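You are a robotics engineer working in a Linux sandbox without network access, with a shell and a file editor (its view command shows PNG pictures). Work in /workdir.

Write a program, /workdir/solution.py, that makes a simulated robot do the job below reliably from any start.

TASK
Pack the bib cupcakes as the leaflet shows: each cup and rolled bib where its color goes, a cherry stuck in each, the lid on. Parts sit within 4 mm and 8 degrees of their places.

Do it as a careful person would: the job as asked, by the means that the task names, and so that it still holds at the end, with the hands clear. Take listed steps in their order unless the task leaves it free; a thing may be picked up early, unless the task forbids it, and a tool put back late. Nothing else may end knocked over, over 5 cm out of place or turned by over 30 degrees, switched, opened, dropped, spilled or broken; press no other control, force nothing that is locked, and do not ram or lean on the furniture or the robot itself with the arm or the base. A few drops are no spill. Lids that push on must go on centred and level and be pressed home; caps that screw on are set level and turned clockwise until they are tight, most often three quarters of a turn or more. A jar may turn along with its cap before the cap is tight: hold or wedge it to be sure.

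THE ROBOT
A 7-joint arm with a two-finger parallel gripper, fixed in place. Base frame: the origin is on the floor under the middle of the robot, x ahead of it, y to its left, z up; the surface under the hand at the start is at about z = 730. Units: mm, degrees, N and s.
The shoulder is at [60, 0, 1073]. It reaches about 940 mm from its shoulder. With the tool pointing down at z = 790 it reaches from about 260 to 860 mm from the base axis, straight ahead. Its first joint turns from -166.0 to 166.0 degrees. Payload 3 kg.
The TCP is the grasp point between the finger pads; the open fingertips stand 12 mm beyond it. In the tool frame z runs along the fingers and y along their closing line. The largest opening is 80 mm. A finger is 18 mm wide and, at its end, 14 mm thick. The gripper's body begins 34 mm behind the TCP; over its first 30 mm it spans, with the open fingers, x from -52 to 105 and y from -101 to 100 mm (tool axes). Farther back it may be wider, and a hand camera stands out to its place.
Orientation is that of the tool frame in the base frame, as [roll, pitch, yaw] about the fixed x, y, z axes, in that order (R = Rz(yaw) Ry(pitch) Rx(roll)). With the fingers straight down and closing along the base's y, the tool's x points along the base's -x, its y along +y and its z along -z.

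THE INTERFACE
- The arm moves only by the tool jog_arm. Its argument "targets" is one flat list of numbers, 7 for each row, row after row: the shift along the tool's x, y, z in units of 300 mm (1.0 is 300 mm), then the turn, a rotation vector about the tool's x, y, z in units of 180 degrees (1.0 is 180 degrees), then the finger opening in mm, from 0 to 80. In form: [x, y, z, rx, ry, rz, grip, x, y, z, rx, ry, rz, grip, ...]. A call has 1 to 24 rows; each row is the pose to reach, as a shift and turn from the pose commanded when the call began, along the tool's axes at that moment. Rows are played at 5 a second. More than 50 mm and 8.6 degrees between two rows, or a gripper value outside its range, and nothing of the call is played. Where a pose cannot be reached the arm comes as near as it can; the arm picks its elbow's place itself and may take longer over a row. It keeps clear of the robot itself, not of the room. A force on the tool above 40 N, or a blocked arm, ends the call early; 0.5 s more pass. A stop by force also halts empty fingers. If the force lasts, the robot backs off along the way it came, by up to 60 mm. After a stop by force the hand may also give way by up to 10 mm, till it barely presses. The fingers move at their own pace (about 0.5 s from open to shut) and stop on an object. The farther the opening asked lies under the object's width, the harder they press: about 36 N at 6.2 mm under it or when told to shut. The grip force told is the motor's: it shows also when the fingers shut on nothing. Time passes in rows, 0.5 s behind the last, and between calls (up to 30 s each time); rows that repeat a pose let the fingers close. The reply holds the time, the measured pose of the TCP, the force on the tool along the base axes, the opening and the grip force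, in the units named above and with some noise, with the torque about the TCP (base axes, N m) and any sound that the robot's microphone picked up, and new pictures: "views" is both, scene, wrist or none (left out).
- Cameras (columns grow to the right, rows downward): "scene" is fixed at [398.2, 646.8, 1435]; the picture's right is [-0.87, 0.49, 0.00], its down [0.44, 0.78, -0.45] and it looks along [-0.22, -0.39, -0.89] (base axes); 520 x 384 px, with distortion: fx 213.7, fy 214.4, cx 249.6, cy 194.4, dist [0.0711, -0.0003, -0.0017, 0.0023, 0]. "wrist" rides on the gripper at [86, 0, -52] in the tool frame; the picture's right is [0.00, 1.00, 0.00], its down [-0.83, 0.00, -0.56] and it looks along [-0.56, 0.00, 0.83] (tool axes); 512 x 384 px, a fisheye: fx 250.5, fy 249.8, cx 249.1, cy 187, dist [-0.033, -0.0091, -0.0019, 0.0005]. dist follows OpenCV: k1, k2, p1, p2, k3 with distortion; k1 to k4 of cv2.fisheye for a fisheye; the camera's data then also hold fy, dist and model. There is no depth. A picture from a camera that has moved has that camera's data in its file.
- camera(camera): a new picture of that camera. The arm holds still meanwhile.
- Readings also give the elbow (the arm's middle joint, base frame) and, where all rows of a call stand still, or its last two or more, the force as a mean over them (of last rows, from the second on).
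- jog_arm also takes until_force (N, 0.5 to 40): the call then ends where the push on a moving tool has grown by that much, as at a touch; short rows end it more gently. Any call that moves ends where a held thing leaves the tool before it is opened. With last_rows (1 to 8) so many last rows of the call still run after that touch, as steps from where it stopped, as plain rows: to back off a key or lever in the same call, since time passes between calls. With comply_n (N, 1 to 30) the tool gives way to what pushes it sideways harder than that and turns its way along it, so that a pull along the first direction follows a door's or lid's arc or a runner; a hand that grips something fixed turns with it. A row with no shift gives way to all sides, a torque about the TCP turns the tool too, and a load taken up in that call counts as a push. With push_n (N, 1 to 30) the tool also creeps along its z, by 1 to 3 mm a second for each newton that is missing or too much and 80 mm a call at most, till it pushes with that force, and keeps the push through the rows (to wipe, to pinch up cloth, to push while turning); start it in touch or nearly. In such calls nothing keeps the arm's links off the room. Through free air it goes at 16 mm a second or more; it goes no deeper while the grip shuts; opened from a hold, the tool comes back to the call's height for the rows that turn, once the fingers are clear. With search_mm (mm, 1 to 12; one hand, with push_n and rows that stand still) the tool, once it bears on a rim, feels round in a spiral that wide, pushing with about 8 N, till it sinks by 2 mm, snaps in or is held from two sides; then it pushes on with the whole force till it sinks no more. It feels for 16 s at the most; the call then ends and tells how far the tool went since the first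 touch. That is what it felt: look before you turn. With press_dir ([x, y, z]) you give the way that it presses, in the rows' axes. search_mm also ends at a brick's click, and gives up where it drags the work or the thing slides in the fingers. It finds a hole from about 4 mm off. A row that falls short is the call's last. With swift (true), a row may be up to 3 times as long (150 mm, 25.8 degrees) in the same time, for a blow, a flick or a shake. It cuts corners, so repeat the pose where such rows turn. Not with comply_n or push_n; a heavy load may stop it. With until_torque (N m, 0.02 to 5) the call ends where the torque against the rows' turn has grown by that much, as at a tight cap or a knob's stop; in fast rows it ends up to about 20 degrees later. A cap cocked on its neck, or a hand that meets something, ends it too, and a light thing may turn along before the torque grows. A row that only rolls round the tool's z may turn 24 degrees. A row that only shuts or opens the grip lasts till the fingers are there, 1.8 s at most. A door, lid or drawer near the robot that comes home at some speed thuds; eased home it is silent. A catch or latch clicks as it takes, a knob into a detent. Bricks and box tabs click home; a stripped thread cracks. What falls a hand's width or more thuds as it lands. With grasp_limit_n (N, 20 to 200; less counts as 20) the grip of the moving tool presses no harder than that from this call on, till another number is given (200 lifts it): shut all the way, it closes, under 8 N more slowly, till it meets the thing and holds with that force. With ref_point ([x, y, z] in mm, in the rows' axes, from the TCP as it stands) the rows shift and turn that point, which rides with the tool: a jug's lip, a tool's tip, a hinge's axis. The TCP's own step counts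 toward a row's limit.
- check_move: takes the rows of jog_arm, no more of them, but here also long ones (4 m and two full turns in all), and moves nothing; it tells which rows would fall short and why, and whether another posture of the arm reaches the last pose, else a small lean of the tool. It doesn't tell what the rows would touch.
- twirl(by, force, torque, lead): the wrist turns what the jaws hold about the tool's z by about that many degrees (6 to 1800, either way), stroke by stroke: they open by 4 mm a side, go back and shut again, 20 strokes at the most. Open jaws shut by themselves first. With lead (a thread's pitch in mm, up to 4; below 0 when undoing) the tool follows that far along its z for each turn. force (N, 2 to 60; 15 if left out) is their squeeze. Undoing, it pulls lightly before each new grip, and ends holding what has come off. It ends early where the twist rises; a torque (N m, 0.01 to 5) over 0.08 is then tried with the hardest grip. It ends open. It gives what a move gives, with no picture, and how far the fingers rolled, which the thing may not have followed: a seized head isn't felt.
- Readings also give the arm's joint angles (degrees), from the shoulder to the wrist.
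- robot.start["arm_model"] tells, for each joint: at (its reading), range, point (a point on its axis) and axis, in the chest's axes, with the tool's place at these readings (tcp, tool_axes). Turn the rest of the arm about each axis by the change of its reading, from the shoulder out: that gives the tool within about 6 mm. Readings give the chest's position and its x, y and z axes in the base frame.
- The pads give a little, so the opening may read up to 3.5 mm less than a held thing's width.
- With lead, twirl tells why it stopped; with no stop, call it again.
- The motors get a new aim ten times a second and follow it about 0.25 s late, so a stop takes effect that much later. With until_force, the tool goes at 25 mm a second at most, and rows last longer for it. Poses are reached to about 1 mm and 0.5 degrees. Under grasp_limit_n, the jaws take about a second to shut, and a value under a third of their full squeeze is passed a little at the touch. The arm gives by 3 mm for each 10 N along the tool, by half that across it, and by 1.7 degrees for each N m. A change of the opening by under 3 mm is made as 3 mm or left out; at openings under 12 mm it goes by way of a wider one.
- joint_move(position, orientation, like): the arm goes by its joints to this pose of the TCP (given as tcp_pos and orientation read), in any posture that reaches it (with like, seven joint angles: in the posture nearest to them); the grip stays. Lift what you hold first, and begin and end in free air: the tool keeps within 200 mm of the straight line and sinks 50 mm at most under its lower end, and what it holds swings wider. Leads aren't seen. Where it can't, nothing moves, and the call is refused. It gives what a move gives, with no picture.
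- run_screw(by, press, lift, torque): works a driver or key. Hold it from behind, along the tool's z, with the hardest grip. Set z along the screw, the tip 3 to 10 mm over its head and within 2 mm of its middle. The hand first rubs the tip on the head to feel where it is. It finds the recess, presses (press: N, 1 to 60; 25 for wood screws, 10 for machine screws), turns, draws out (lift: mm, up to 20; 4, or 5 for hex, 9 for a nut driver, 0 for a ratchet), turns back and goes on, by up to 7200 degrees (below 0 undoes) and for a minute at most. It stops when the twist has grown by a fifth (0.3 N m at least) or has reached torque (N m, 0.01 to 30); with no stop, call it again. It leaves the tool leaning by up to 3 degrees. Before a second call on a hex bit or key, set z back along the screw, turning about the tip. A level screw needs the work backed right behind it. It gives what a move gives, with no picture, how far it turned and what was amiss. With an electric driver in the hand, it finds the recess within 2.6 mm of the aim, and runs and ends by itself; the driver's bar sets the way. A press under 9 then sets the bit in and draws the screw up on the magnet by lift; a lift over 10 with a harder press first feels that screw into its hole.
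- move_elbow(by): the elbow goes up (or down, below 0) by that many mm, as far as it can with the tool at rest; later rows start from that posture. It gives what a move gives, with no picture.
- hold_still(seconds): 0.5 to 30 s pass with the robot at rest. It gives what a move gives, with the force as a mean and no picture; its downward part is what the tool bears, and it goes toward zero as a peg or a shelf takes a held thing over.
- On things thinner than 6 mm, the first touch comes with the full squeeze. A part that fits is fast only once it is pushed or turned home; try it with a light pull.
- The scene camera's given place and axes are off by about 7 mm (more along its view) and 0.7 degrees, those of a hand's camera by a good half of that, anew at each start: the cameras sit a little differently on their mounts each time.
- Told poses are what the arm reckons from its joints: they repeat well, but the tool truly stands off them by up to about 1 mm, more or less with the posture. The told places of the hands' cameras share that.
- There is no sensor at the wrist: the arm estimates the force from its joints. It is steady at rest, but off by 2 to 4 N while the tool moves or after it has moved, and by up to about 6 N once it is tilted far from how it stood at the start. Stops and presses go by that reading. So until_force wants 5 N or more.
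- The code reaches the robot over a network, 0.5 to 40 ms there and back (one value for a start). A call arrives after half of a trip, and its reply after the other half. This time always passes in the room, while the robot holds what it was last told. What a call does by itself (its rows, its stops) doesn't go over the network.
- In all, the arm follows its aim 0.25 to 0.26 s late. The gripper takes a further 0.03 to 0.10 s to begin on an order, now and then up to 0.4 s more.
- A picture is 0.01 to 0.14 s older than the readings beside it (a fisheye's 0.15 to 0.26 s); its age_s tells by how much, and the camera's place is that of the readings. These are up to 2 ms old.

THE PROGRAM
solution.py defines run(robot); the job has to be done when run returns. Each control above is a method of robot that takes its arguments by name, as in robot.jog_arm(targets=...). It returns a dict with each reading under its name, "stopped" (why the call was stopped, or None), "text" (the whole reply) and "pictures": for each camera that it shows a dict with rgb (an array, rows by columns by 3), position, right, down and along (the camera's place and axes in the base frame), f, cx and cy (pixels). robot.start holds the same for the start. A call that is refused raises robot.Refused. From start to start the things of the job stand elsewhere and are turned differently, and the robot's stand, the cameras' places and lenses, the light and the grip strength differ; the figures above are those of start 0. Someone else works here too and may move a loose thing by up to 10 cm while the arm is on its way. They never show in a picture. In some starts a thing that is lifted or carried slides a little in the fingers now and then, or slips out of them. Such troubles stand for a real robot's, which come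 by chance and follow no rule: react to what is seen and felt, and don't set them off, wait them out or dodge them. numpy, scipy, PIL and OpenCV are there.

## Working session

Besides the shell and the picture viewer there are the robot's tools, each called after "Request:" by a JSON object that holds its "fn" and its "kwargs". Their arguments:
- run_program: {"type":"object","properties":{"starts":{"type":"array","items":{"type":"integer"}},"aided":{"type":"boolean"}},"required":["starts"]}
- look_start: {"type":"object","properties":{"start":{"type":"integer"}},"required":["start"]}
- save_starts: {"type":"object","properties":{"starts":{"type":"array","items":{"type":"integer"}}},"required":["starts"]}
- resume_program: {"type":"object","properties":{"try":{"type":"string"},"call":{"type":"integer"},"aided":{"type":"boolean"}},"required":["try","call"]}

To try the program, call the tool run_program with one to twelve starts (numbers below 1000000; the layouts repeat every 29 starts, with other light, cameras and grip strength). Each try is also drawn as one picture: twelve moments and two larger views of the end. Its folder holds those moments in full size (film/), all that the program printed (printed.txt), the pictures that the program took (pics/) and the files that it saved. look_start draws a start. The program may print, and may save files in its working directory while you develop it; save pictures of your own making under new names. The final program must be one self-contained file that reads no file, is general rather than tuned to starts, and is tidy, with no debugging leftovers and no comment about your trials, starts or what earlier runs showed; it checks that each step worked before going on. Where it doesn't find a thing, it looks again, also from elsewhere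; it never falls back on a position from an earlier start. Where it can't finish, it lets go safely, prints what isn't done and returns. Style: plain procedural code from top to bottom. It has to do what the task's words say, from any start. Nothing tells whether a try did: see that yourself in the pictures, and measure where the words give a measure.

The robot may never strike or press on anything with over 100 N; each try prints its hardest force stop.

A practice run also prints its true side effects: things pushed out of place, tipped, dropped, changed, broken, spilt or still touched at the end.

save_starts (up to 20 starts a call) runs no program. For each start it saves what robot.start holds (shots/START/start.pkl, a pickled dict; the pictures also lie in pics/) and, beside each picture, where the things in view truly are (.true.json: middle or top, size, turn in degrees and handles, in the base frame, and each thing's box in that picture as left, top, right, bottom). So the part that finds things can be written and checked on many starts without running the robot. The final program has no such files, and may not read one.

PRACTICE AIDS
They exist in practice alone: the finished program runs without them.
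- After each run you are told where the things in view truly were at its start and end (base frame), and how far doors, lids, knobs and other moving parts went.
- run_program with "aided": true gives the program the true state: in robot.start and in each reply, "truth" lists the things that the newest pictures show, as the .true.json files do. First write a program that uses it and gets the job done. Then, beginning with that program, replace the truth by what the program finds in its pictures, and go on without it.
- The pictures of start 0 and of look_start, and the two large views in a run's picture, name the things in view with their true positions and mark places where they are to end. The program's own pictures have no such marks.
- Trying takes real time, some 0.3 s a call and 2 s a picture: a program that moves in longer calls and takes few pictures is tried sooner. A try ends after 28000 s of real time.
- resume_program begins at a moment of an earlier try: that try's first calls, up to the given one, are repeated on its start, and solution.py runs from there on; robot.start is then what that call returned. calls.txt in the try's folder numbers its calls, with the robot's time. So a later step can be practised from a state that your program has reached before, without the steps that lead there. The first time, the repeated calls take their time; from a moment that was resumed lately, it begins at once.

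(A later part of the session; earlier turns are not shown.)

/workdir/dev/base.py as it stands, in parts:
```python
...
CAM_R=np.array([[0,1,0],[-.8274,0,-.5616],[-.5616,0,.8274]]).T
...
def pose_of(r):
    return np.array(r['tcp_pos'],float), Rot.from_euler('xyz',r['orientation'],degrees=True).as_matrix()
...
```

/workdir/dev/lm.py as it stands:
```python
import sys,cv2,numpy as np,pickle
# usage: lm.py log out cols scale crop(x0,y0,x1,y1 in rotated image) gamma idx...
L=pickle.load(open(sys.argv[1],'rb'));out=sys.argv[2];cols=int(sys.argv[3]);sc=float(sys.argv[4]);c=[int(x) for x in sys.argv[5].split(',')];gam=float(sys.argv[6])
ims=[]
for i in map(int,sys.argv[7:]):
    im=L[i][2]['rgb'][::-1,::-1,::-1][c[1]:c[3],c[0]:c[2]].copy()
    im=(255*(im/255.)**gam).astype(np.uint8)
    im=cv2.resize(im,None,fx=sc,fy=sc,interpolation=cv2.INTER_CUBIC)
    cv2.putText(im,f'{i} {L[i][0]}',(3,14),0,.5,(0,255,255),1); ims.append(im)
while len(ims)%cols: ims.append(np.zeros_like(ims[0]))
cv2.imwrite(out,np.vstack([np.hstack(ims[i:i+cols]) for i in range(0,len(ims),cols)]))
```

View /workdir/dev/a.png

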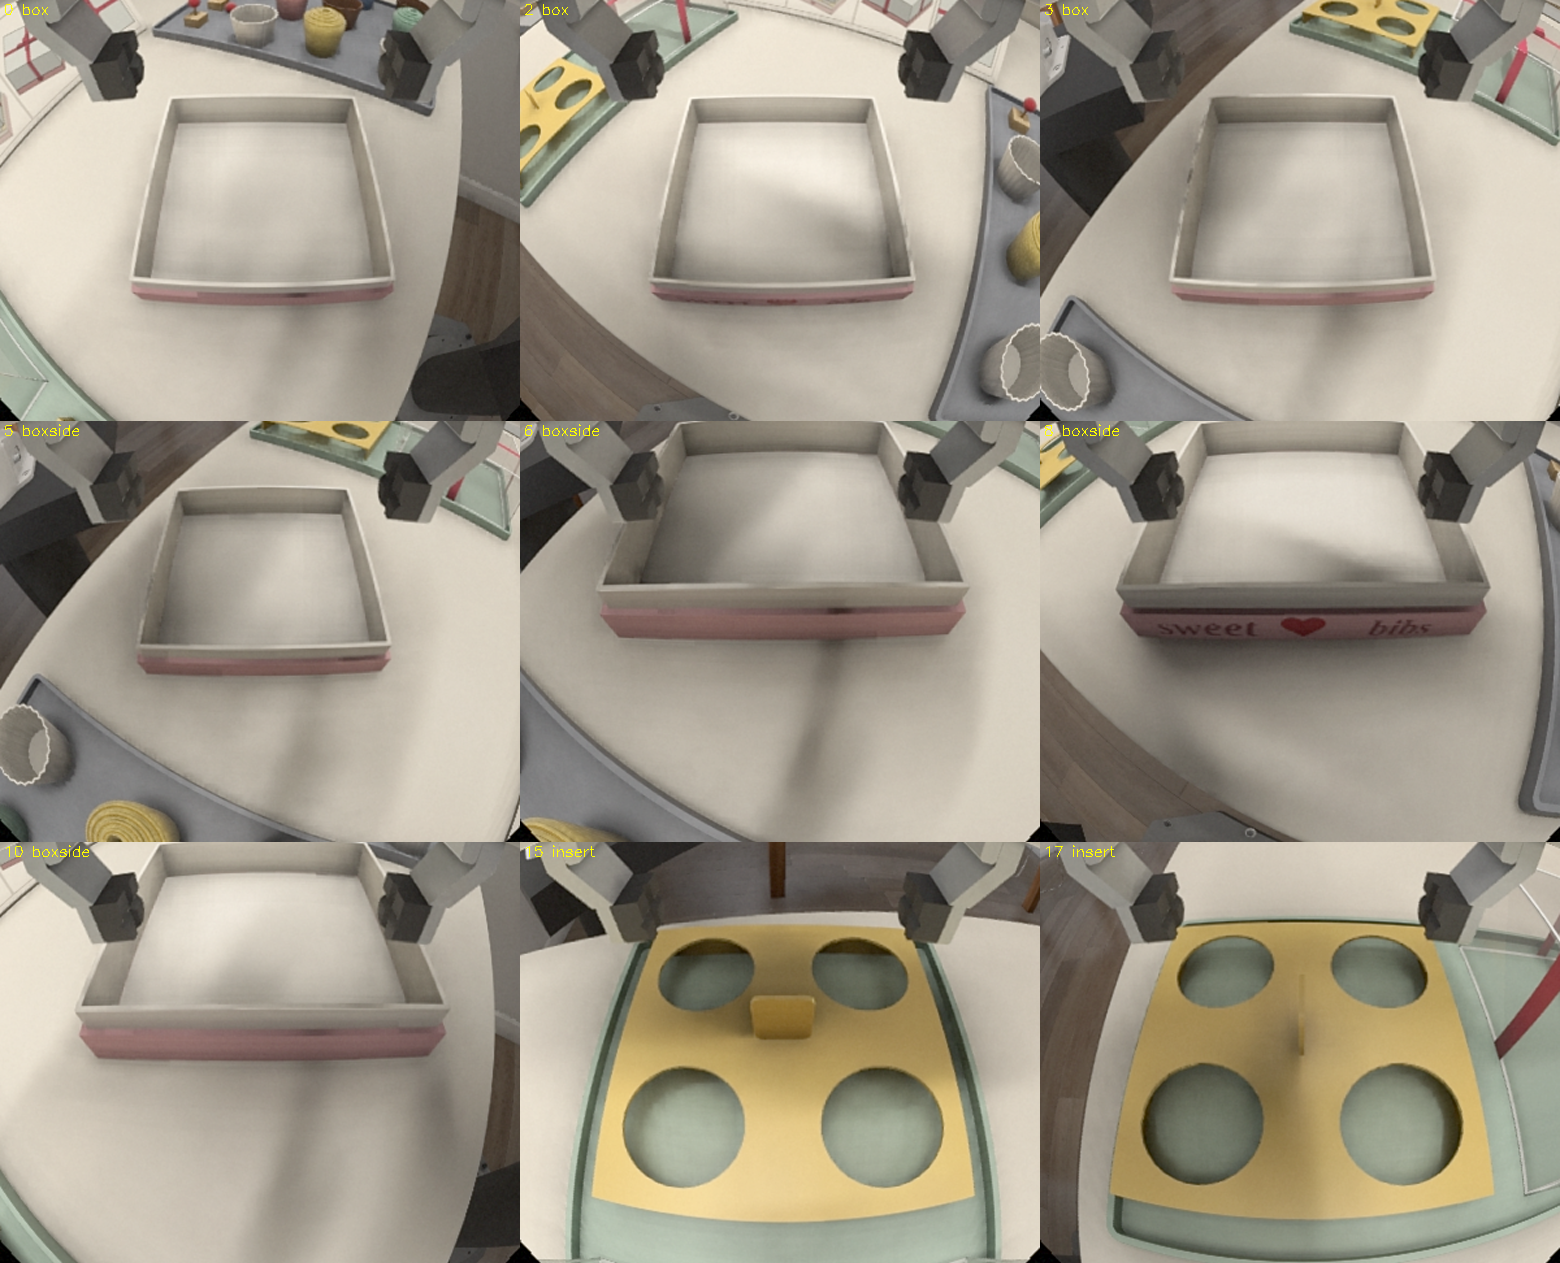

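View /workdir/dev/b.png

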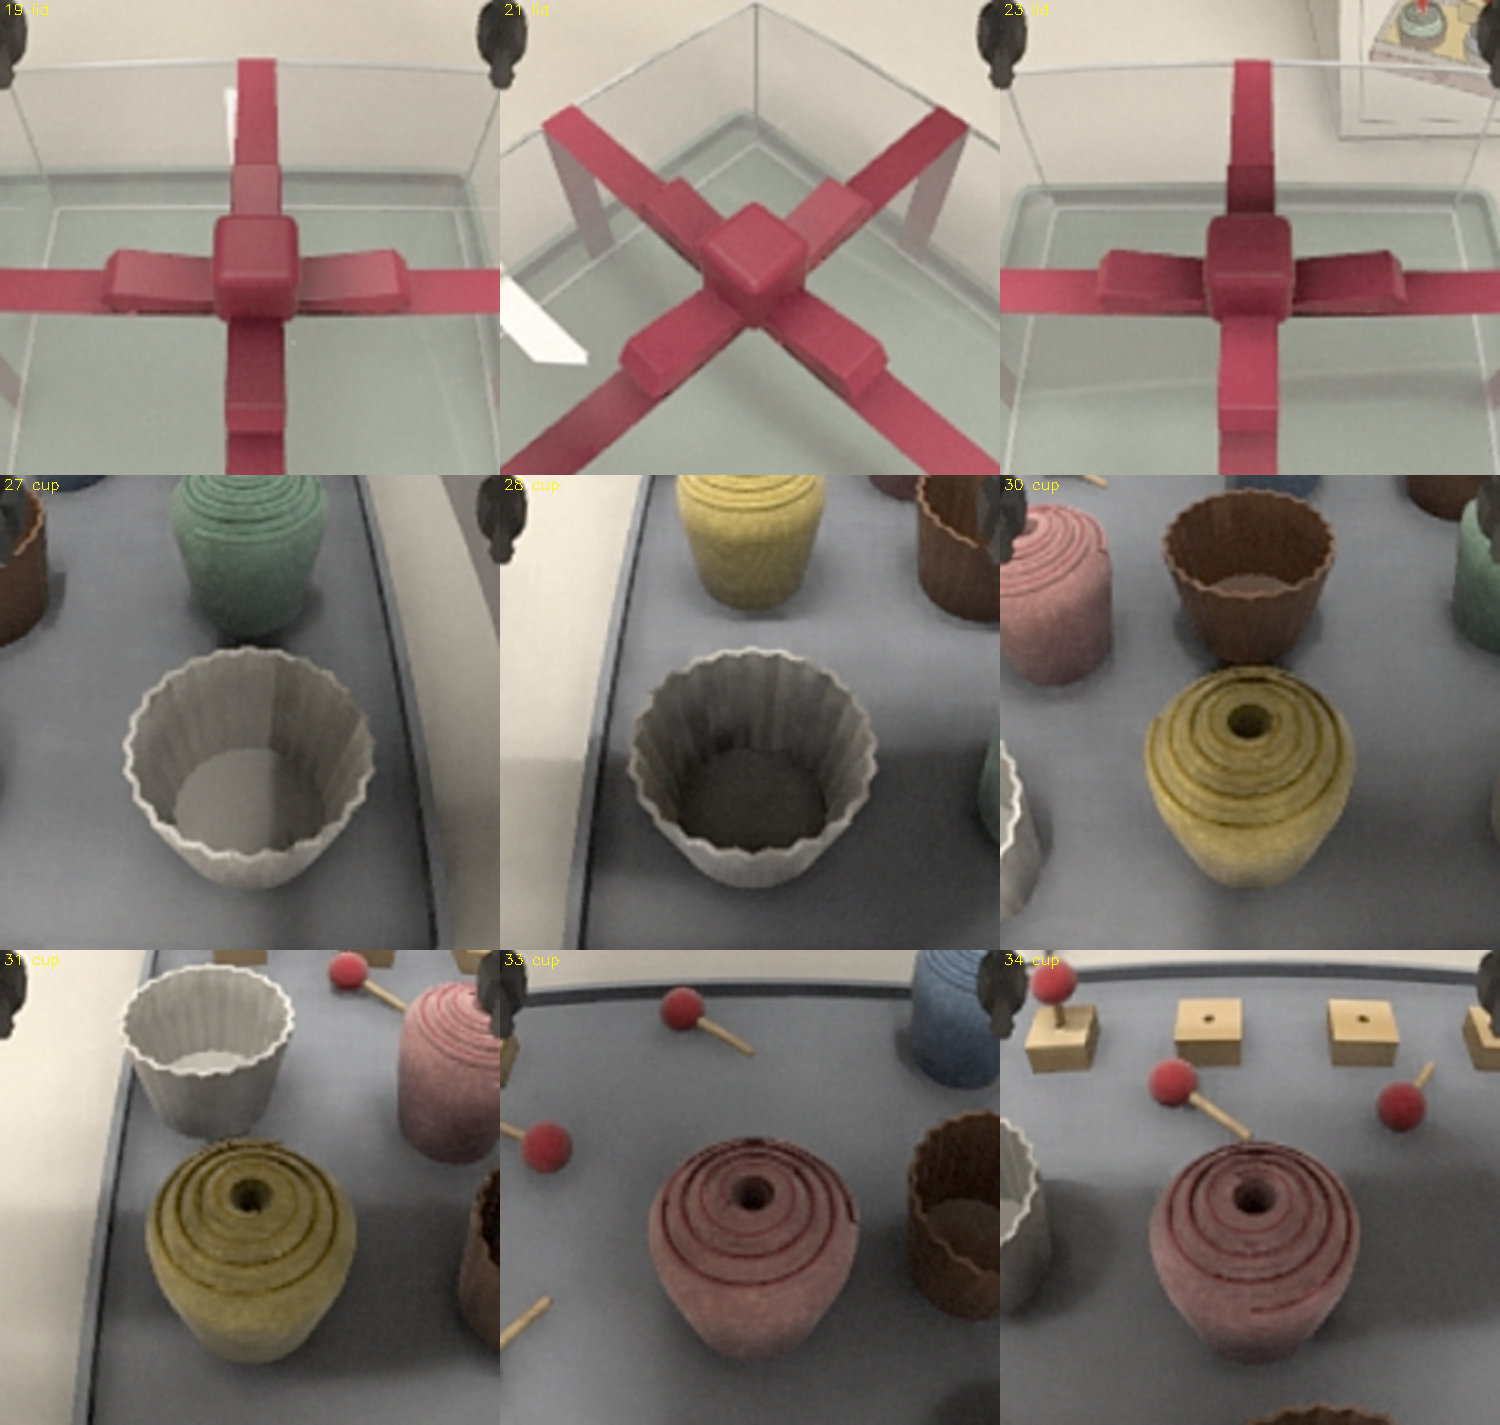

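```bash
cd /workdir; cat > dev/t1.py <<'E'
import pickle,numpy as np,sys
sys.path.insert(0,'dev')
from base import *
L=pickle.load(open('runs/005_start14/log.pkl','rb'))
A=[]
for tag,r,p,tr in L:
    t,R=pose_of(r); C=np.array([p['right'],p['down'],p['along']]).T
    A.append(list(R.T@(p['position']-t))+list(Rot.from_matrix(CAM_R.T@R.T@C).as_rotvec(degrees=True))+[p['age_s']])
A=np.array(A); print(A.mean(0).round(3),A.std(0).round(3)); print(A[:6].round(2))
print(L[0][1]['text']); print(L[0][1].keys())
for s in range(0,29,2):
    st=pickle.load(open(f'shots/{s}/start.pkl','rb')); p=st['pictures']['wrist']
    t,R=pose_of(st); C=np.array([p['right'],p['down'],p['along']]).T
    print(s,(R.T@(p['position']-t)).round(1),Rot.from_matrix(CAM_R.T@R.T@C).as_rotvec(degrees=True).round(2),p['dist'],p['fy'])
E
python3 dev/t1.py; L=runs/005_start14/log.pkl; python3 dev/lm.py $L dev/a.png 3 2 130,20,390,240 0.6 36 37 38 44 45 47
```

```text
[ 8.7653e+01  1.3100e-01 -5.1290e+01 -5.3000e-02 -1.8000e-02  0.0000e+00
  2.2600e-01] [0.253 0.236 0.159 0.038 0.035 0.039 0.009]
[[ 8.763e+01  2.400e-01 -5.130e+01 -9.000e-02 -2.000e-02 -3.000e-02
   2.400e-01]
 [ 8.788e+01  6.000e-01 -5.125e+01 -9.000e-02 -4.000e-02  3.000e-02
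   2.400e-01]
 [ 8.754e+01  3.300e-01 -5.145e+01 -4.000e-02 -6.000e-02 -7.000e-02
   2.200e-01]
 [ 8.740e+01 -4.800e-01 -5.120e+01 -4.000e-02  2.000e-02  0.000e+00
   2.100e-01]
 [ 8.797e+01 -3.300e-01 -5.155e+01 -1.000e-02  3.000e-02  7.000e-02
   2.100e-01]
 [ 8.744e+01 -2.900e-01 -5.130e+01 -0.000e+00  7.000e-02  2.000e-02
   2.200e-01]]
time_s: 2.9
tcp_pos: [317.2, 378.3, 894.8]
orientation: [-179.9, 0.0, 161.1]
wrist_force: [-0.4, 1.2, 0.6]
mean force: [-0.51, 1.23, 0.72]
moment: [-0.13, 0.1, -0.05]
gripper_width: 80.0
grasp_force: 0.1
joint angles: [51.8, 2.7, 3.9, 145.5, -0.4, 32.0, 74.9]
elbow: [115.9, 80.2, 1385.0]
joints allow a turn about the tool's z of: [40.0, -280.0]
chest position: [-0.0, 0.1, 1073.0]
chest axes: [[1.0, 0.0, 0.0], [0.0, 1.0, 0.0], [0.0, 0.0, 1.0]]
dict_keys(['stopped', 'text', 'time_s', 'tcp_pos', 'orientation', 'wrist_force', 'mean force', 'moment', 'gripper_width', 'grasp_force', 'joint angles', 'elbow', "joints allow a turn about the tool's z of", 'chest position', 'chest axes', 'truth'])
0 [ 86.9  -0.1 -52.1] [0.   0.01 0.11] [-0.033  -0.0091 -0.0019  0.0005] 249.8
2 [ 86.4   0.2 -52.2] [-0.06 -0.07 -0.06] [-0.033  -0.0091 -0.0019  0.0005] 249.8
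4 [ 86.1  -0.5 -52.4] [-0.06  0.08  0.01] [-0.033  -0.0091 -0.0019  0.0005] 249.8
6 [ 86.5   0.1 -52.3] [-0.1   0.05 -0.06] [-0.033  -0.0091 -0.0019  0.0005] 249.8
8 [ 86.8   0.2 -52.3] [-0.03  0.03 -0.04] [-0.033  -0.0091 -0.0019  0.0005] 249.8
10 [ 86.2  -0.3 -52.2] [-0.    0.02 -0.02] [-0.033  -0.0091 -0.0019  0.0005] 249.8
12 [ 86.   -0.2 -52.2] [-0.07  0.03 -0.04] [-0.033  -0.0091 -0.0019  0.0005] 249.8
14 [ 88.   -0.1 -51.5] [-0.1  -0.02 -0.  ] [-0.033  -0.0091 -0.0019  0.0005] 249.8
16 [ 86.   -0.1 -52.3] [-0.04  0.17  0.07] [-0.033  -0.0091 -0.0019  0.0005] 249.8
18 [ 86.7  -0.  -51.9] [-0.11 -0.03  0.08] [-0.033  -0.0091 -0.0019  0.0005] 249.8
20 [ 86.7   0.5 -52.3] [-0.01 -0.06 -0.05] [-0.033  -0.0091 -0.0019  0.0005] 249.8
22 [ 86.4   0.3 -52.1] [ 0.02  0.04 -0.01] [-0.033  -0.0091 -0.0019  0.0005] 249.8
24 [ 86.5   0.5 -52.1] [0.07 0.02 0.08] [-0.033  -0.0091 -0.0019  0.0005] 249.8
26 [ 86.6   0.1 -52.2] [-0.1   0.03  0.01] [-0.033  -0.0091 -0.0019  0.0005] 249.8
28 [ 86.7   0.3 -51.9] [-0.03 -0.01  0.04] [-0.033  -0.0091 -0.0019  0.0005] 249.8
```

View /workdir/dev/a.png

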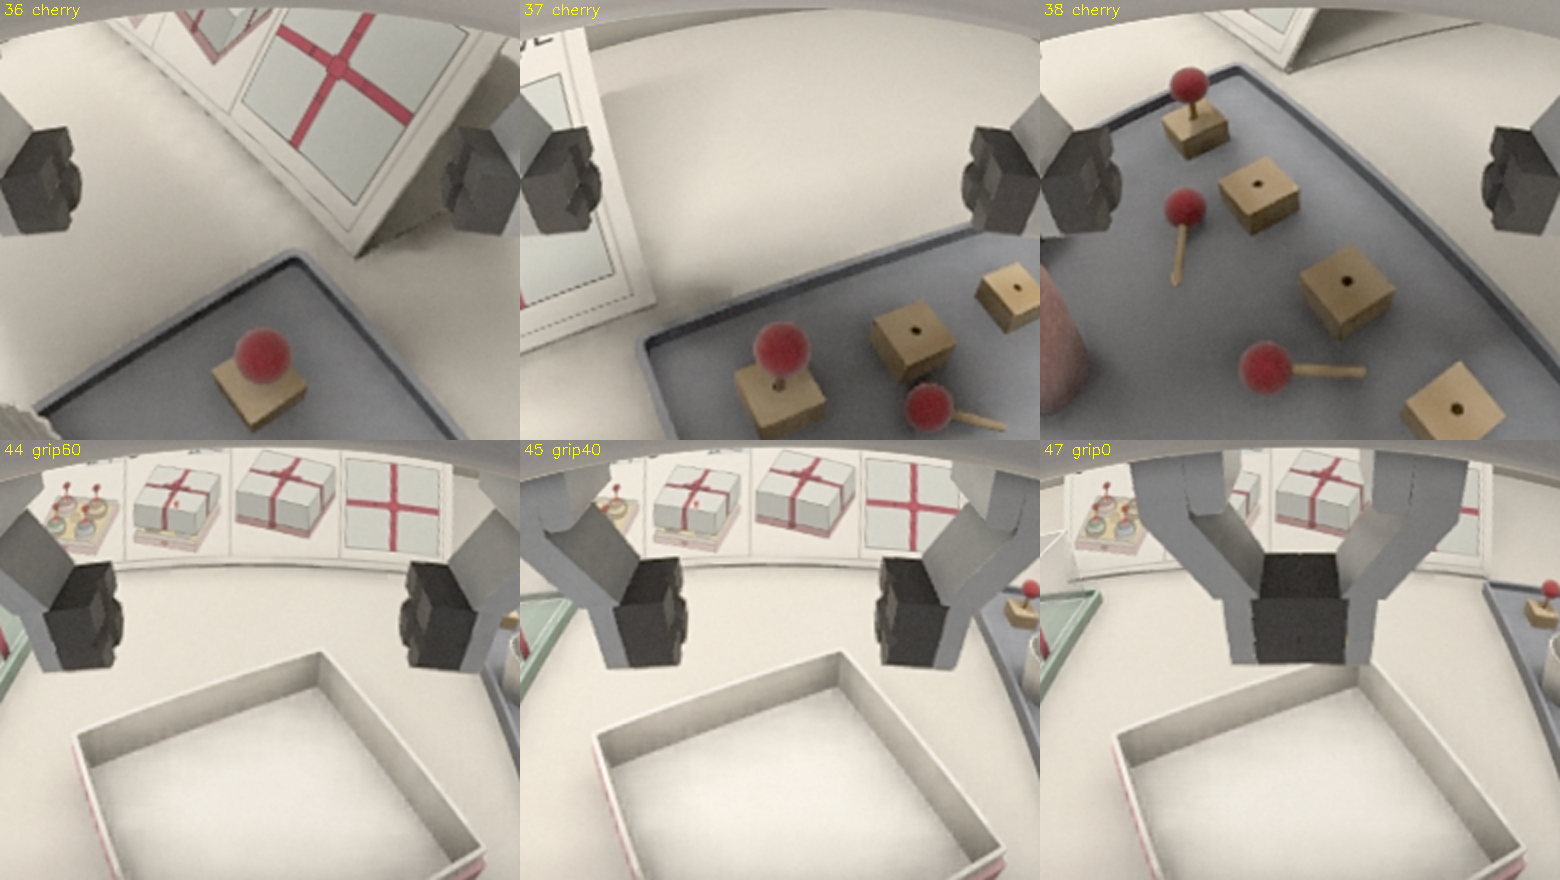

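```bash
cd /workdir; cat > dev/vis.py <<'E'
import numpy as np, cv2, pickle
from scipy.spatial.transform import Rotation as Rot
from scipy.optimize import least_squares
from scipy.ndimage import map_coordinates, gaussian_filter
def cam(p,cal):
    C=np.array([p['right'],p['down'],p['along']]).T
    return np.array(p['position'])+C@cal[:3], C@Rot.from_rotvec(cal[3:6],degrees=True).as_matrix()
def proj(p,cal,P):
    c,C=cam(p,cal); X=(np.atleast_2d(P)-c)@C
    r=np.hypot(X[:,0],X[:,1])+1e-9; t=np.arctan2(r,X[:,2]); k=p['dist']
    d=t*(1+k[0]*t**2+k[1]*t**4+k[2]*t**6+k[3]*t**8)/r
    return np.c_[p['cx']+p['f']*d*X[:,0],p['cy']+p['fy']*d*X[:,1]]
def rays(p,cal,uv):
    c,C=cam(p,cal); uv=np.atleast_2d(uv).astype(float); k=p['dist']
    x=(uv[:,0]-p['cx'])/p['f'];y=(uv[:,1]-p['cy'])/p['fy'];d=np.hypot(x,y)+1e-9
    t=np.linspace(0,1.5,1500); t=np.interp(d,t*(1+k[0]*t**2+k[1]*t**4+k[2]*t**6+k[3]*t**8),t)
    return c,np.c_[x/d*np.sin(t),y/d*np.sin(t),np.cos(t)]@C.T
def onz(p,cal,uv,z):
    c,d=rays(p,cal,uv); return c+d*((z-c[2])/d[:,2])[:,None]
def edge(ch,uv,n,rng,sign=1):
    s=np.arange(-rng-1,rng+1.01,.5)
    q=uv[:,None,:]+n[:,None,:]*s[None,:,None]
    v=map_coordinates(ch,[q[...,1],q[...,0]],order=1,mode='nearest')
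    g=(v[:,2:]-v[:,:-2]); g=g*sign if sign else abs(g); s=s[1:-1]
    i=np.clip(g.argmax(1),1,len(s)-2); a=np.arange(len(uv))
    l,m,r=g[a,i-1],g[a,i],g[a,i+1]
    o=s[i]+.5*np.clip(.5*(l-r)/np.minimum(l-2*m+r,-1e-9),-1,1)
    return o,m
def rz(a): return Rot.from_euler('z',a,degrees=True).as_matrix()
def draw(p,uv,sc=2,col=(0,255,0),im=None,gam=.7):
    if im is None: im=cv2.resize((255*(p['rgb'][:,:,::-1]/255.)**gam).astype(np.uint8),None,fx=sc,fy=sc,interpolation=cv2.INTER_CUBIC)
    for u in uv:
        x,y=np.round((u+.5)*sc-.5).astype(int)
        if 0<=x<im.shape[1] and 0<=y<im.shape[0]: im[y,x]=col
    return im
E
cat > dev/t2.py <<'E'
import sys; sys.path.insert(0,'dev')
from vis import *
np.set_printoptions(suppress=True,precision=2,linewidth=150)
L=pickle.load(open('runs/005_start14/log.pkl','rb'))
V=[l[2] for l in L if l[0]=='insert']
def model(x):
    # x: cx,cy,z,yaw,half,pitch,rad
    a=np.linspace(0,2*np.pi,60,endpoint=False); P=[];N=[]
    for sx in(-1,1):
        for sy in(-1,1):
            u=np.c_[np.cos(a),np.sin(a),0*a]; P.append(u*x[6]+[sx*x[5],sy*x[5],0]);N.append(u)
    t=np.linspace(-.95,.95,40)
    for k in range(4):
        P.append(np.c_[t*77,0*t+77,0*t]@rz(90*k).T); N.append(np.tile([0,-1,0],(40,1))@rz(90*k).T)
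    R=rz(x[3]); return np.vstack(P)@R.T+x[:3],np.vstack(N)@R.T
x=np.array([121,555,757,-50,77,38,25.]); cal=np.zeros(6)
for it,rng in enumerate([12,8,5,3,2,2]):
    obs=[]
    P,N=model(x)
    for p in V:
        f=gaussian_filter(p['rgb'].astype(float),(.7,.7,0)); ch=(f[...,0]-f[...,2])/(f.sum(2)+30)
        ch=(f[...,0]-f[...,2])
        uv=proj(p,cal,P); T=np.cross(N,[0,0,1]); t=proj(p,cal,P+T*.1)-uv; n=np.c_[t[:,1],-t[:,0]]; n/=np.linalg.norm(n,axis=1)[:,None]
        n*=np.sign(((proj(p,cal,P+N*.1)-uv)*n).sum(1))[:,None]
        o,m=edge(ch,uv,n,rng)
        c=cam(p,cal)[0]; d=c-P; d/=np.linalg.norm(d,axis=1)[:,None]
        ok=(m>4)&((d*N).sum(1)>0.02)
        obs.append((p,ok,(uv+n*o[:,None])[ok],n[ok]))
    def res(z,split=False):
        P,_=model(z[:7]); r=[((proj(p,z[7:],P[ok])-q)*n).sum(1) for p,ok,q,n in obs]
        return r if split else np.concatenate(r)
    s=least_squares(res,np.r_[x,cal],loss='cauchy',f_scale=max(.3,rng/6)); x=s.x[:7];cal=s.x[7:]
    print(x,cal,[round(float(np.median(abs(r))),2) for r in res(s.x,True)],len(s.fun))
print(np.sqrt(np.diag(np.linalg.inv(s.jac.T@s.jac)))*.3)
for p,ok,q,n in obs:
    s2=least_squares(lambda z:((proj(p,cal,model(np.r_[z,x[4:]])[0][ok])-q)*n).sum(1),x[:4],loss='cauchy',f_scale=.3); print(s2.x-x[:4],np.median(abs(s2.fun)))
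cv2.imwrite('dev/a.png',draw(V[4],proj(V[4],cal,model(x)[0]),3))
E
python3 dev/t2.py
```

```text
[120.52 555.61 769.95 -49.93 143.54  40.18  23.87] [-1.32 16.45 -7.51 -0.12  0.24 -0.13] [0.47, 0.37, 0.29, 0.27, 0.41, 0.41, 0.45] 1437
[120.47 555.63 769.57 -49.76 125.79  40.42  25.99] [-1.36 14.34 -8.62 -0.38  0.25 -0.28] [0.32, 0.11, 0.19, 0.2, 0.15, 0.13, 0.12] 1567
[ 120.48  555.64  770.29  -49.79 3028.77   40.41   26.  ] [-1.37 14.76 -9.22 -0.37  0.25 -0.25] [0.34, 0.12, 0.18, 0.21, 0.14, 0.11, 0.11] 1553
[  120.49   555.64   772.9    -49.8  12560.63    40.41    26.  ] [ -1.36  16.24 -11.38  -0.37   0.25  -0.23] [0.37, 0.11, 0.17, 0.19, 0.13, 0.12, 0.11] 1554
[   120.5     555.64    775.29    -49.81 125937.46     40.4      25.99] [ -1.34  17.59 -13.36  -0.36   0.24  -0.23] [0.41, 0.1, 0.17, 0.2, 0.13, 0.12, 0.1] 1554
[    120.5      555.64     775.       -49.8  1007525.5       40.4       25.99] [ -1.35  17.43 -13.12  -0.36   0.24  -0.23] [0.4, 0.11, 0.16, 0.21, 0.13, 0.12, 0.1] 1554Traceback (most recent call last):
  File "/workdir/dev/t2.py", line 34, in <module>
    print(np.sqrt(np.diag(np.linalg.inv(s.jac.T@s.jac)))*.3)
                          ~~~~~~~~~~~~~^^^^^^^^^^^^^^^
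    ainv = _umath_linalg.inv(a, signature=signature)
    raise LinAlgError("Singular matrix")
numpy.linalg.LinAlgError: Singular matrix
```

```bash
cd /workdir; cat >> dev/vis.py <<'E'
import json
def load(f):
    p=json.load(open(f+'.json')); p['rgb']=cv2.imread(f+'.png')[:,:,::-1].copy(); return p
def normals(p,cal,P,T,N):
    uv=proj(p,cal,P); t=proj(p,cal,P+T*.1)-uv; n=np.c_[t[:,1],-t[:,0]]; n/=np.linalg.norm(n,axis=1)[:,None]
    n*=np.sign(((proj(p,cal,P+N*.1)-uv)*n).sum(1))[:,None]; return uv,n
E
cat > dev/t2.py <<'E'
import sys; sys.path.insert(0,'dev')
from vis import *
np.set_printoptions(suppress=True,precision=2,linewidth=150)
L=pickle.load(open('runs/005_start14/log.pkl','rb'))
V=[l[2] for l in L if l[0]=='insert']+[load('runs/004_start14/pics/%03d_wrist'%i) for i in(31,33,37)]
def model(x):
    a=np.linspace(0,2*np.pi,60,endpoint=False); P=[];N=[]
    for sx in(-1,1):
        for sy in(-1,1):
            u=np.c_[np.cos(a),np.sin(a),0*a]; P.append(u*x[6]+[sx*x[5],sy*x[5],0]);N.append(u)
    t=np.linspace(-.95,.95,40)
    for k in range(4):
        P.append(np.c_[t*77,0*t+x[4],0*t]@rz(90*k).T); N.append(np.tile([0,-1,0],(40,1))@rz(90*k).T)
    R=rz(x[3]); return np.vstack(P)@R.T+x[:3],np.vstack(N)@R.T
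x=np.array([121,555,757,-50,77,40,26.]); cal=np.zeros(6)
for it,rng in enumerate([10,6,4,3,2,2]):
    obs=[]
    P,N=model(x)
    for p in V:
        f=gaussian_filter(p['rgb'].astype(float),(.7,.7,0))
        ch=(f[...,0]-f[...,2])
        uv,n=normals(p,cal,P,np.cross(N,[0,0,1]),N)
        o,m=edge(ch,uv,n,rng)
        c=cam(p,cal)[0]; d=c-P; d/=np.linalg.norm(d,axis=1)[:,None]
        ok=(m>4)&((d*N).sum(1)>0.02)
        obs.append((p,ok,(uv+n*o[:,None])[ok],n[ok]))
    def res(z,split=False):
        P,_=model(z[:7]); r=[((proj(p,z[7:],P[ok])-q)*n).sum(1) for p,ok,q,n in obs]
        return r if split else np.concatenate(r)
    s=least_squares(res,np.r_[x,cal],loss='cauchy',f_scale=max(.3,rng/6)); x=s.x[:7];cal=s.x[7:]
    print(x,cal,[round(float(np.median(abs(r))),2) for r in res(s.x,True)],len(s.fun))
print(np.sqrt(np.diag(np.linalg.inv(s.jac.T@s.jac)))*.3)
for p,ok,q,n in obs:
    s2=least_squares(lambda z:((proj(p,cal,model(np.r_[z,x[4:]])[0][ok])-q)*n).sum(1),x[:4],loss='cauchy',f_scale=.3); print(s2.x-x[:4],np.median(abs(s2.fun)))
sys.path.insert(0,'dev'); from base import CAM_R
print('cam shift in tool',CAM_R@cal[:3], list(cal))
E
python3 dev/t2.py
```

```text
[120.5  555.57 753.44 -49.65  78.16  40.98  24.94] [-1.31  5.82  2.76 -0.4   0.24 -0.37] [0.43, 0.34, 0.34, 0.31, 0.39, 0.43, 0.48, 0.26, 0.46, 0.3] 2046
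[120.48 555.62 754.48 -49.69  77.64  40.68  26.11] [-1.31  5.88  2.61 -0.43  0.23 -0.35] [0.31, 0.13, 0.24, 0.16, 0.16, 0.14, 0.18, 0.1, 0.49, 0.2] 2169
[120.5  555.62 754.66 -49.69  77.61  40.69  26.12] [-1.29  5.98  2.49 -0.42  0.23 -0.36] [0.3, 0.13, 0.22, 0.15, 0.13, 0.12, 0.14, 0.07, 0.52, 0.22] 2151
[120.52 555.62 754.78 -49.69  77.61  40.68  26.12] [-1.29  6.05  2.39 -0.41  0.23 -0.37] [0.32, 0.12, 0.21, 0.14, 0.12, 0.13, 0.13, 0.07, 0.55, 0.23] 2150
[120.55 555.61 754.97 -49.69  77.59  40.68  26.12] [-1.27  6.17  2.26 -0.4   0.23 -0.37] [0.34, 0.09, 0.19, 0.14, 0.12, 0.13, 0.12, 0.07, 0.6, 0.23] 2151
[120.55 555.61 754.96 -49.69  77.59  40.68  26.12] [-1.27  6.16  2.27 -0.4   0.23 -0.37] [0.35, 0.1, 0.2, 0.14, 0.12, 0.13, 0.13, 0.07, 0.57, 0.23] 2150
[0.02 0.01 0.13 0.02 0.04 0.02 0.02 0.05 0.1  0.13 0.01 0.01 0.02]
[-0.64 -0.29  0.19  0.07] 0.12086434498040277
[ 0.16  0.1  -0.12  0.01] 0.08448902773142469
[-0.32  0.29 -0.01 -0.07] 0.10954465828593765
[ 0.06 -0.09 -0.2  -0.02] 0.13402528862875426
[ 0.06 -0.03  0.05  0.02] 0.10454432088215052
[-0.08  0.14 -0.24 -0.  ] 0.11295487150506442
[ 0.06  0.07  0.06 -0.01] 0.10975095012058249
[ 0.02 -0.05 -0.07 -0.02] 0.07366735359435403
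[-0.7   0.13 -0.74  0.06] 0.10361684723522768
[0.64 0.37 1.48 0.16] 0.09274254114847016
cam shift in tool [-6.37 -1.27 -1.58] [np.float64(-1.273227169147077), np.float64(6.163076261993927), np.float64(2.270576979410359), np.float64(-0.40063623846746066), np.float64(0.2251903696028059), np.float64(-0.3662797080353934)]
```

```bash
cd /workdir; cat > dev/t3.py <<'E'
import sys; sys.path.insert(0,'dev')
from vis import *
from base import *
np.set_printoptions(suppress=True,precision=2,linewidth=150)
L=pickle.load(open('runs/005_start14/log.pkl','rb'))
cal=np.array([-1.27,6.16,2.27,-.4,.225,-.366])
def toolpic(p):
    q=dict(p); C=CAM_R@Rot.from_rotvec([-.053,-.018,0],degrees=True).as_matrix()
    q['position']=np.array([87.65,.13,-51.29]);q['right'],q['down'],q['along']=C.T; return q
# ortho view of plane x=X in tool frame
outs=[]
for i,g in((26,80),(45,40),(46,20),(47,0)):
    p=toolpic(L[i][2]); print(L[i][1]['gripper_width'])
    y,z=np.meshgrid(np.arange(-65,65,.1),np.arange(-12,24,.1))
    uv=proj(p,cal,np.c_[0*y.ravel()+9,y.ravel(),z.ravel()]).astype(np.float32)
    im=cv2.remap((255*(p['rgb'][:,:,::-1]/255.)**.5).astype(np.uint8),uv[:,0].reshape(y.shape),uv[:,1].reshape(y.shape),cv2.INTER_CUBIC)
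    for k in range(-60,61,10): im[::6,int((k+65)*10)]=(0,0,255)
    for k in(-10,0,10,20): im[int((k+12)*10),::6]=(0,0,255)
    outs.append(im)
cv2.imwrite('dev/a.png',np.vstack(outs))
E
python3 dev/t3.py
```

```text
80.0
40.2
19.9
0.0
```

View /workdir/dev/a.png

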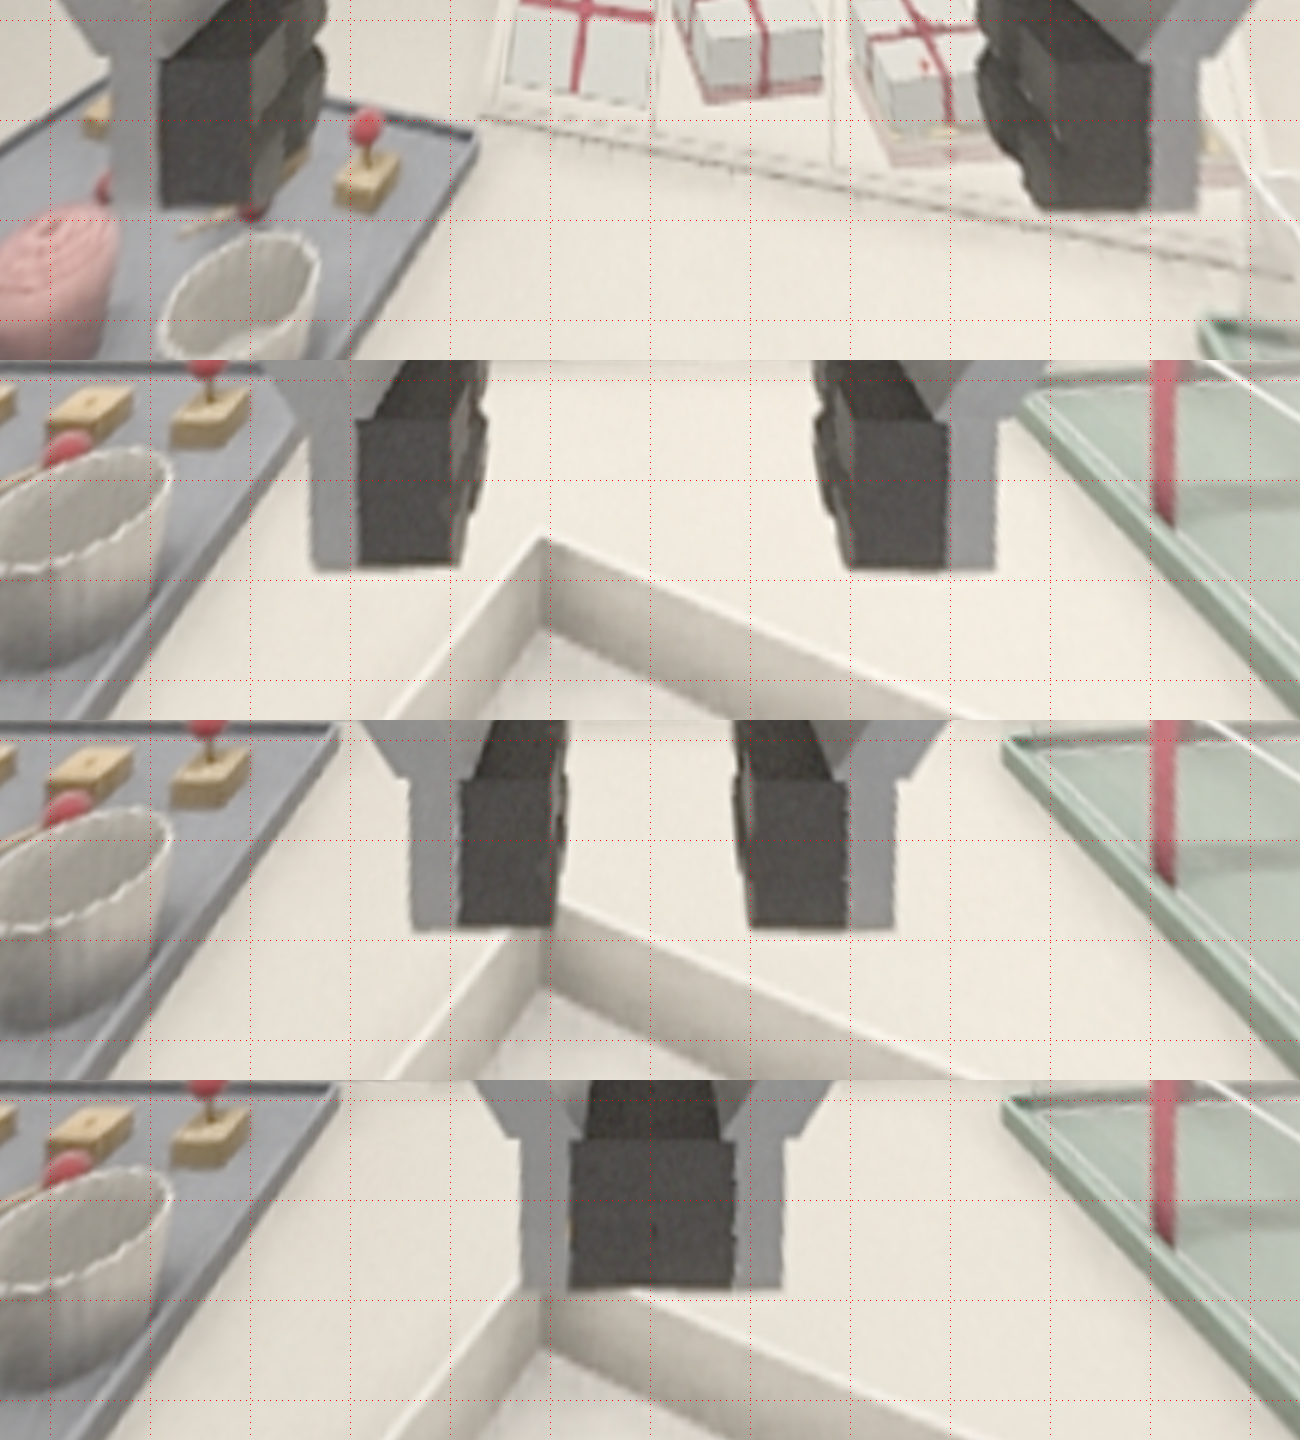

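```bash
cd /workdir; cat > dev/t4.py <<'E'
import sys; sys.path.insert(0,'dev')
from vis import *
np.set_printoptions(suppress=True,precision=2,linewidth=150)
L=pickle.load(open('runs/005_start14/log.pkl','rb'))
cal=np.array([-1.27,6.16,2.27,-.4,.225,-.366])
def plane(p,o,a,b,ra,rb,res=.15,grid=10,gam=.6):
    A,B=np.meshgrid(np.arange(ra[0],ra[1],res),np.arange(rb[1],rb[0],-res))
    uv=proj(p,cal,np.array(o)+A.reshape(-1,1)*a+B.reshape(-1,1)*b).astype(np.float32)
    im=cv2.remap((255*(p['rgb'][:,:,::-1]/255.)**gam).astype(np.uint8),uv[:,0].reshape(A.shape),uv[:,1].reshape(A.shape),cv2.INTER_CUBIC)
    for k in np.arange(np.ceil(ra[0]/grid)*grid,ra[1],grid):
        x=int(round((k-ra[0])/res)); im[::5,min(x,im.shape[1]-1)]=(255,0,0); cv2.putText(im,'%d'%k,(x+1,10),0,.35,(255,0,0))
    for k in np.arange(np.ceil(rb[0]/grid)*grid,rb[1],grid):
        y=int(round((rb[1]-k)/res)); im[min(y,im.shape[0]-1),::5]=(255,0,0); cv2.putText(im,'%d'%k,(0,y-1),0,.35,(255,0,0))
    return im
def vs(l):
    W=max(i.shape[1] for i in l); return np.vstack([cv2.copyMakeBorder(i,0,2,0,W-i.shape[1],0) for i in l])
def hs(l):
    H=max(i.shape[0] for i in l); return np.hstack([cv2.copyMakeBorder(i,0,H-i.shape[0],0,2,0) for i in l])
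Z=np.array([0,0,1.])
if __name__=='__main__':
    R=rz(-19); b=np.array([364,362,730.])
    o=[plane(L[8][2],b-R[:,1]*84.5,R[:,0],Z,(-100,100),(-5,48),.14)]
    o.append(plane(L[2][2],b+Z*36,R[:,0],R[:,1],(-100,100),(-95,-65),.14))
    o.append(plane(L[2][2],b+Z*36,R[:,0],R[:,1],(-100,100),(65,95),.14))
    def sec(i,c,w=35,h=65):
        p=L[i][2]; r=np.array(p['right']); return plane(p,c,-r,Z,(-w,w),(-25,h),.2)
    o.append(hs([sec(27,[465,165,735]),sec(30,[531,232,735]),sec(31,[531,232,735]),sec(37,[653,360,735])]))
    cv2.imwrite('dev/a.png',vs(o))
E
python3 dev/t4.py
```

```text
(no output)
```

View /workdir/dev/a.png

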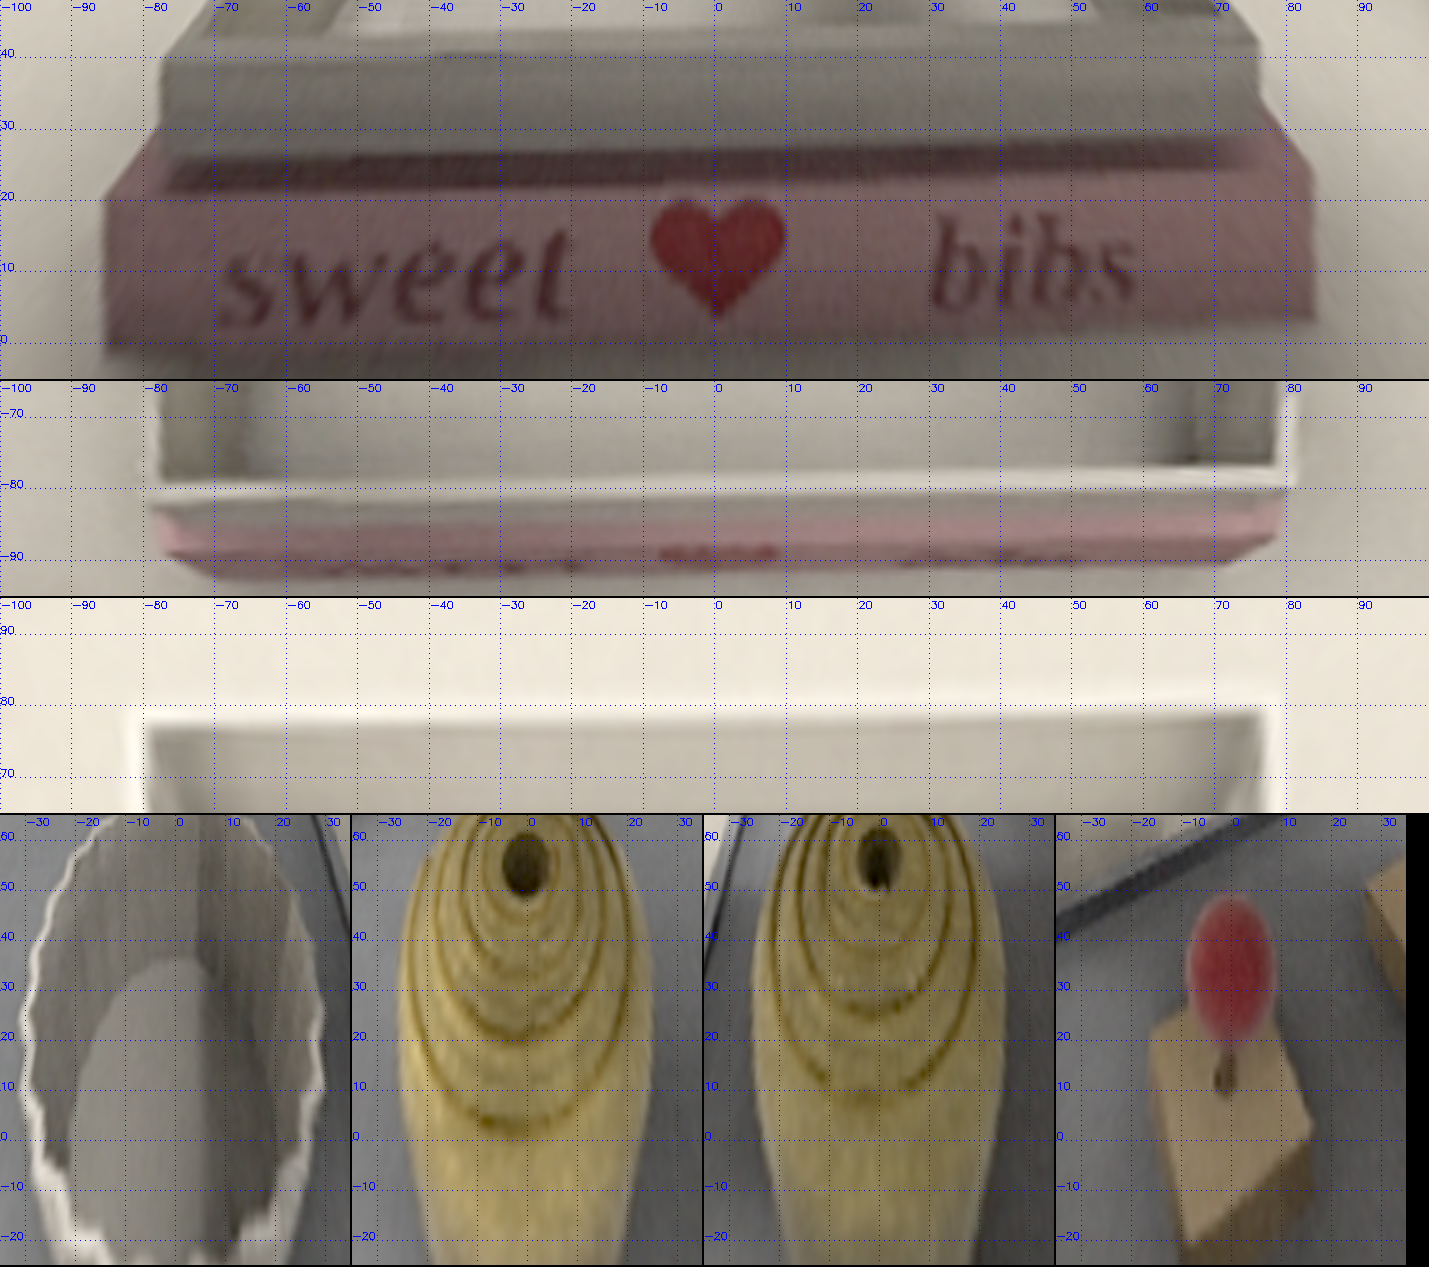

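```bash
cd /workdir; cat > dev/t5.py <<'E'
import sys; sys.path.insert(0,'dev')
from t4 import *
R=rz(-50); c=np.array([268,679,735.])
o=[plane(L[23][2],c-R[:,1]*6,R[:,0],Z,(-95,95),(65,115),.14,5)]
o.append(plane(L[22][2],c-R[:,1]*84.5,R[:,0],Z,(-95,95),(60,100),.14,5))
o.append(hs([plane(L[i][2],c+Z*96,R[:,0],R[:,1],(-22,22),(-22,22),.14,5) for i in(19,21,23,25)]))
R=rz(-49.7); c=np.array([120.55,555.6,755.])
o.append(hs([plane(L[15][2],c,R[:,0],Z,(-25,25),(-5,35),.14,5),plane(L[12][2],c,R[:,0],Z,(-25,25),(-5,35),.14,5),plane(L[17][2],c+Z*28,R[:,0],R[:,1],(-25,25),(-15,15),.14,5)]))
cv2.imwrite('dev/a.png',vs(o))
E
python3 dev/t5.py
```

```text
(no output)
```

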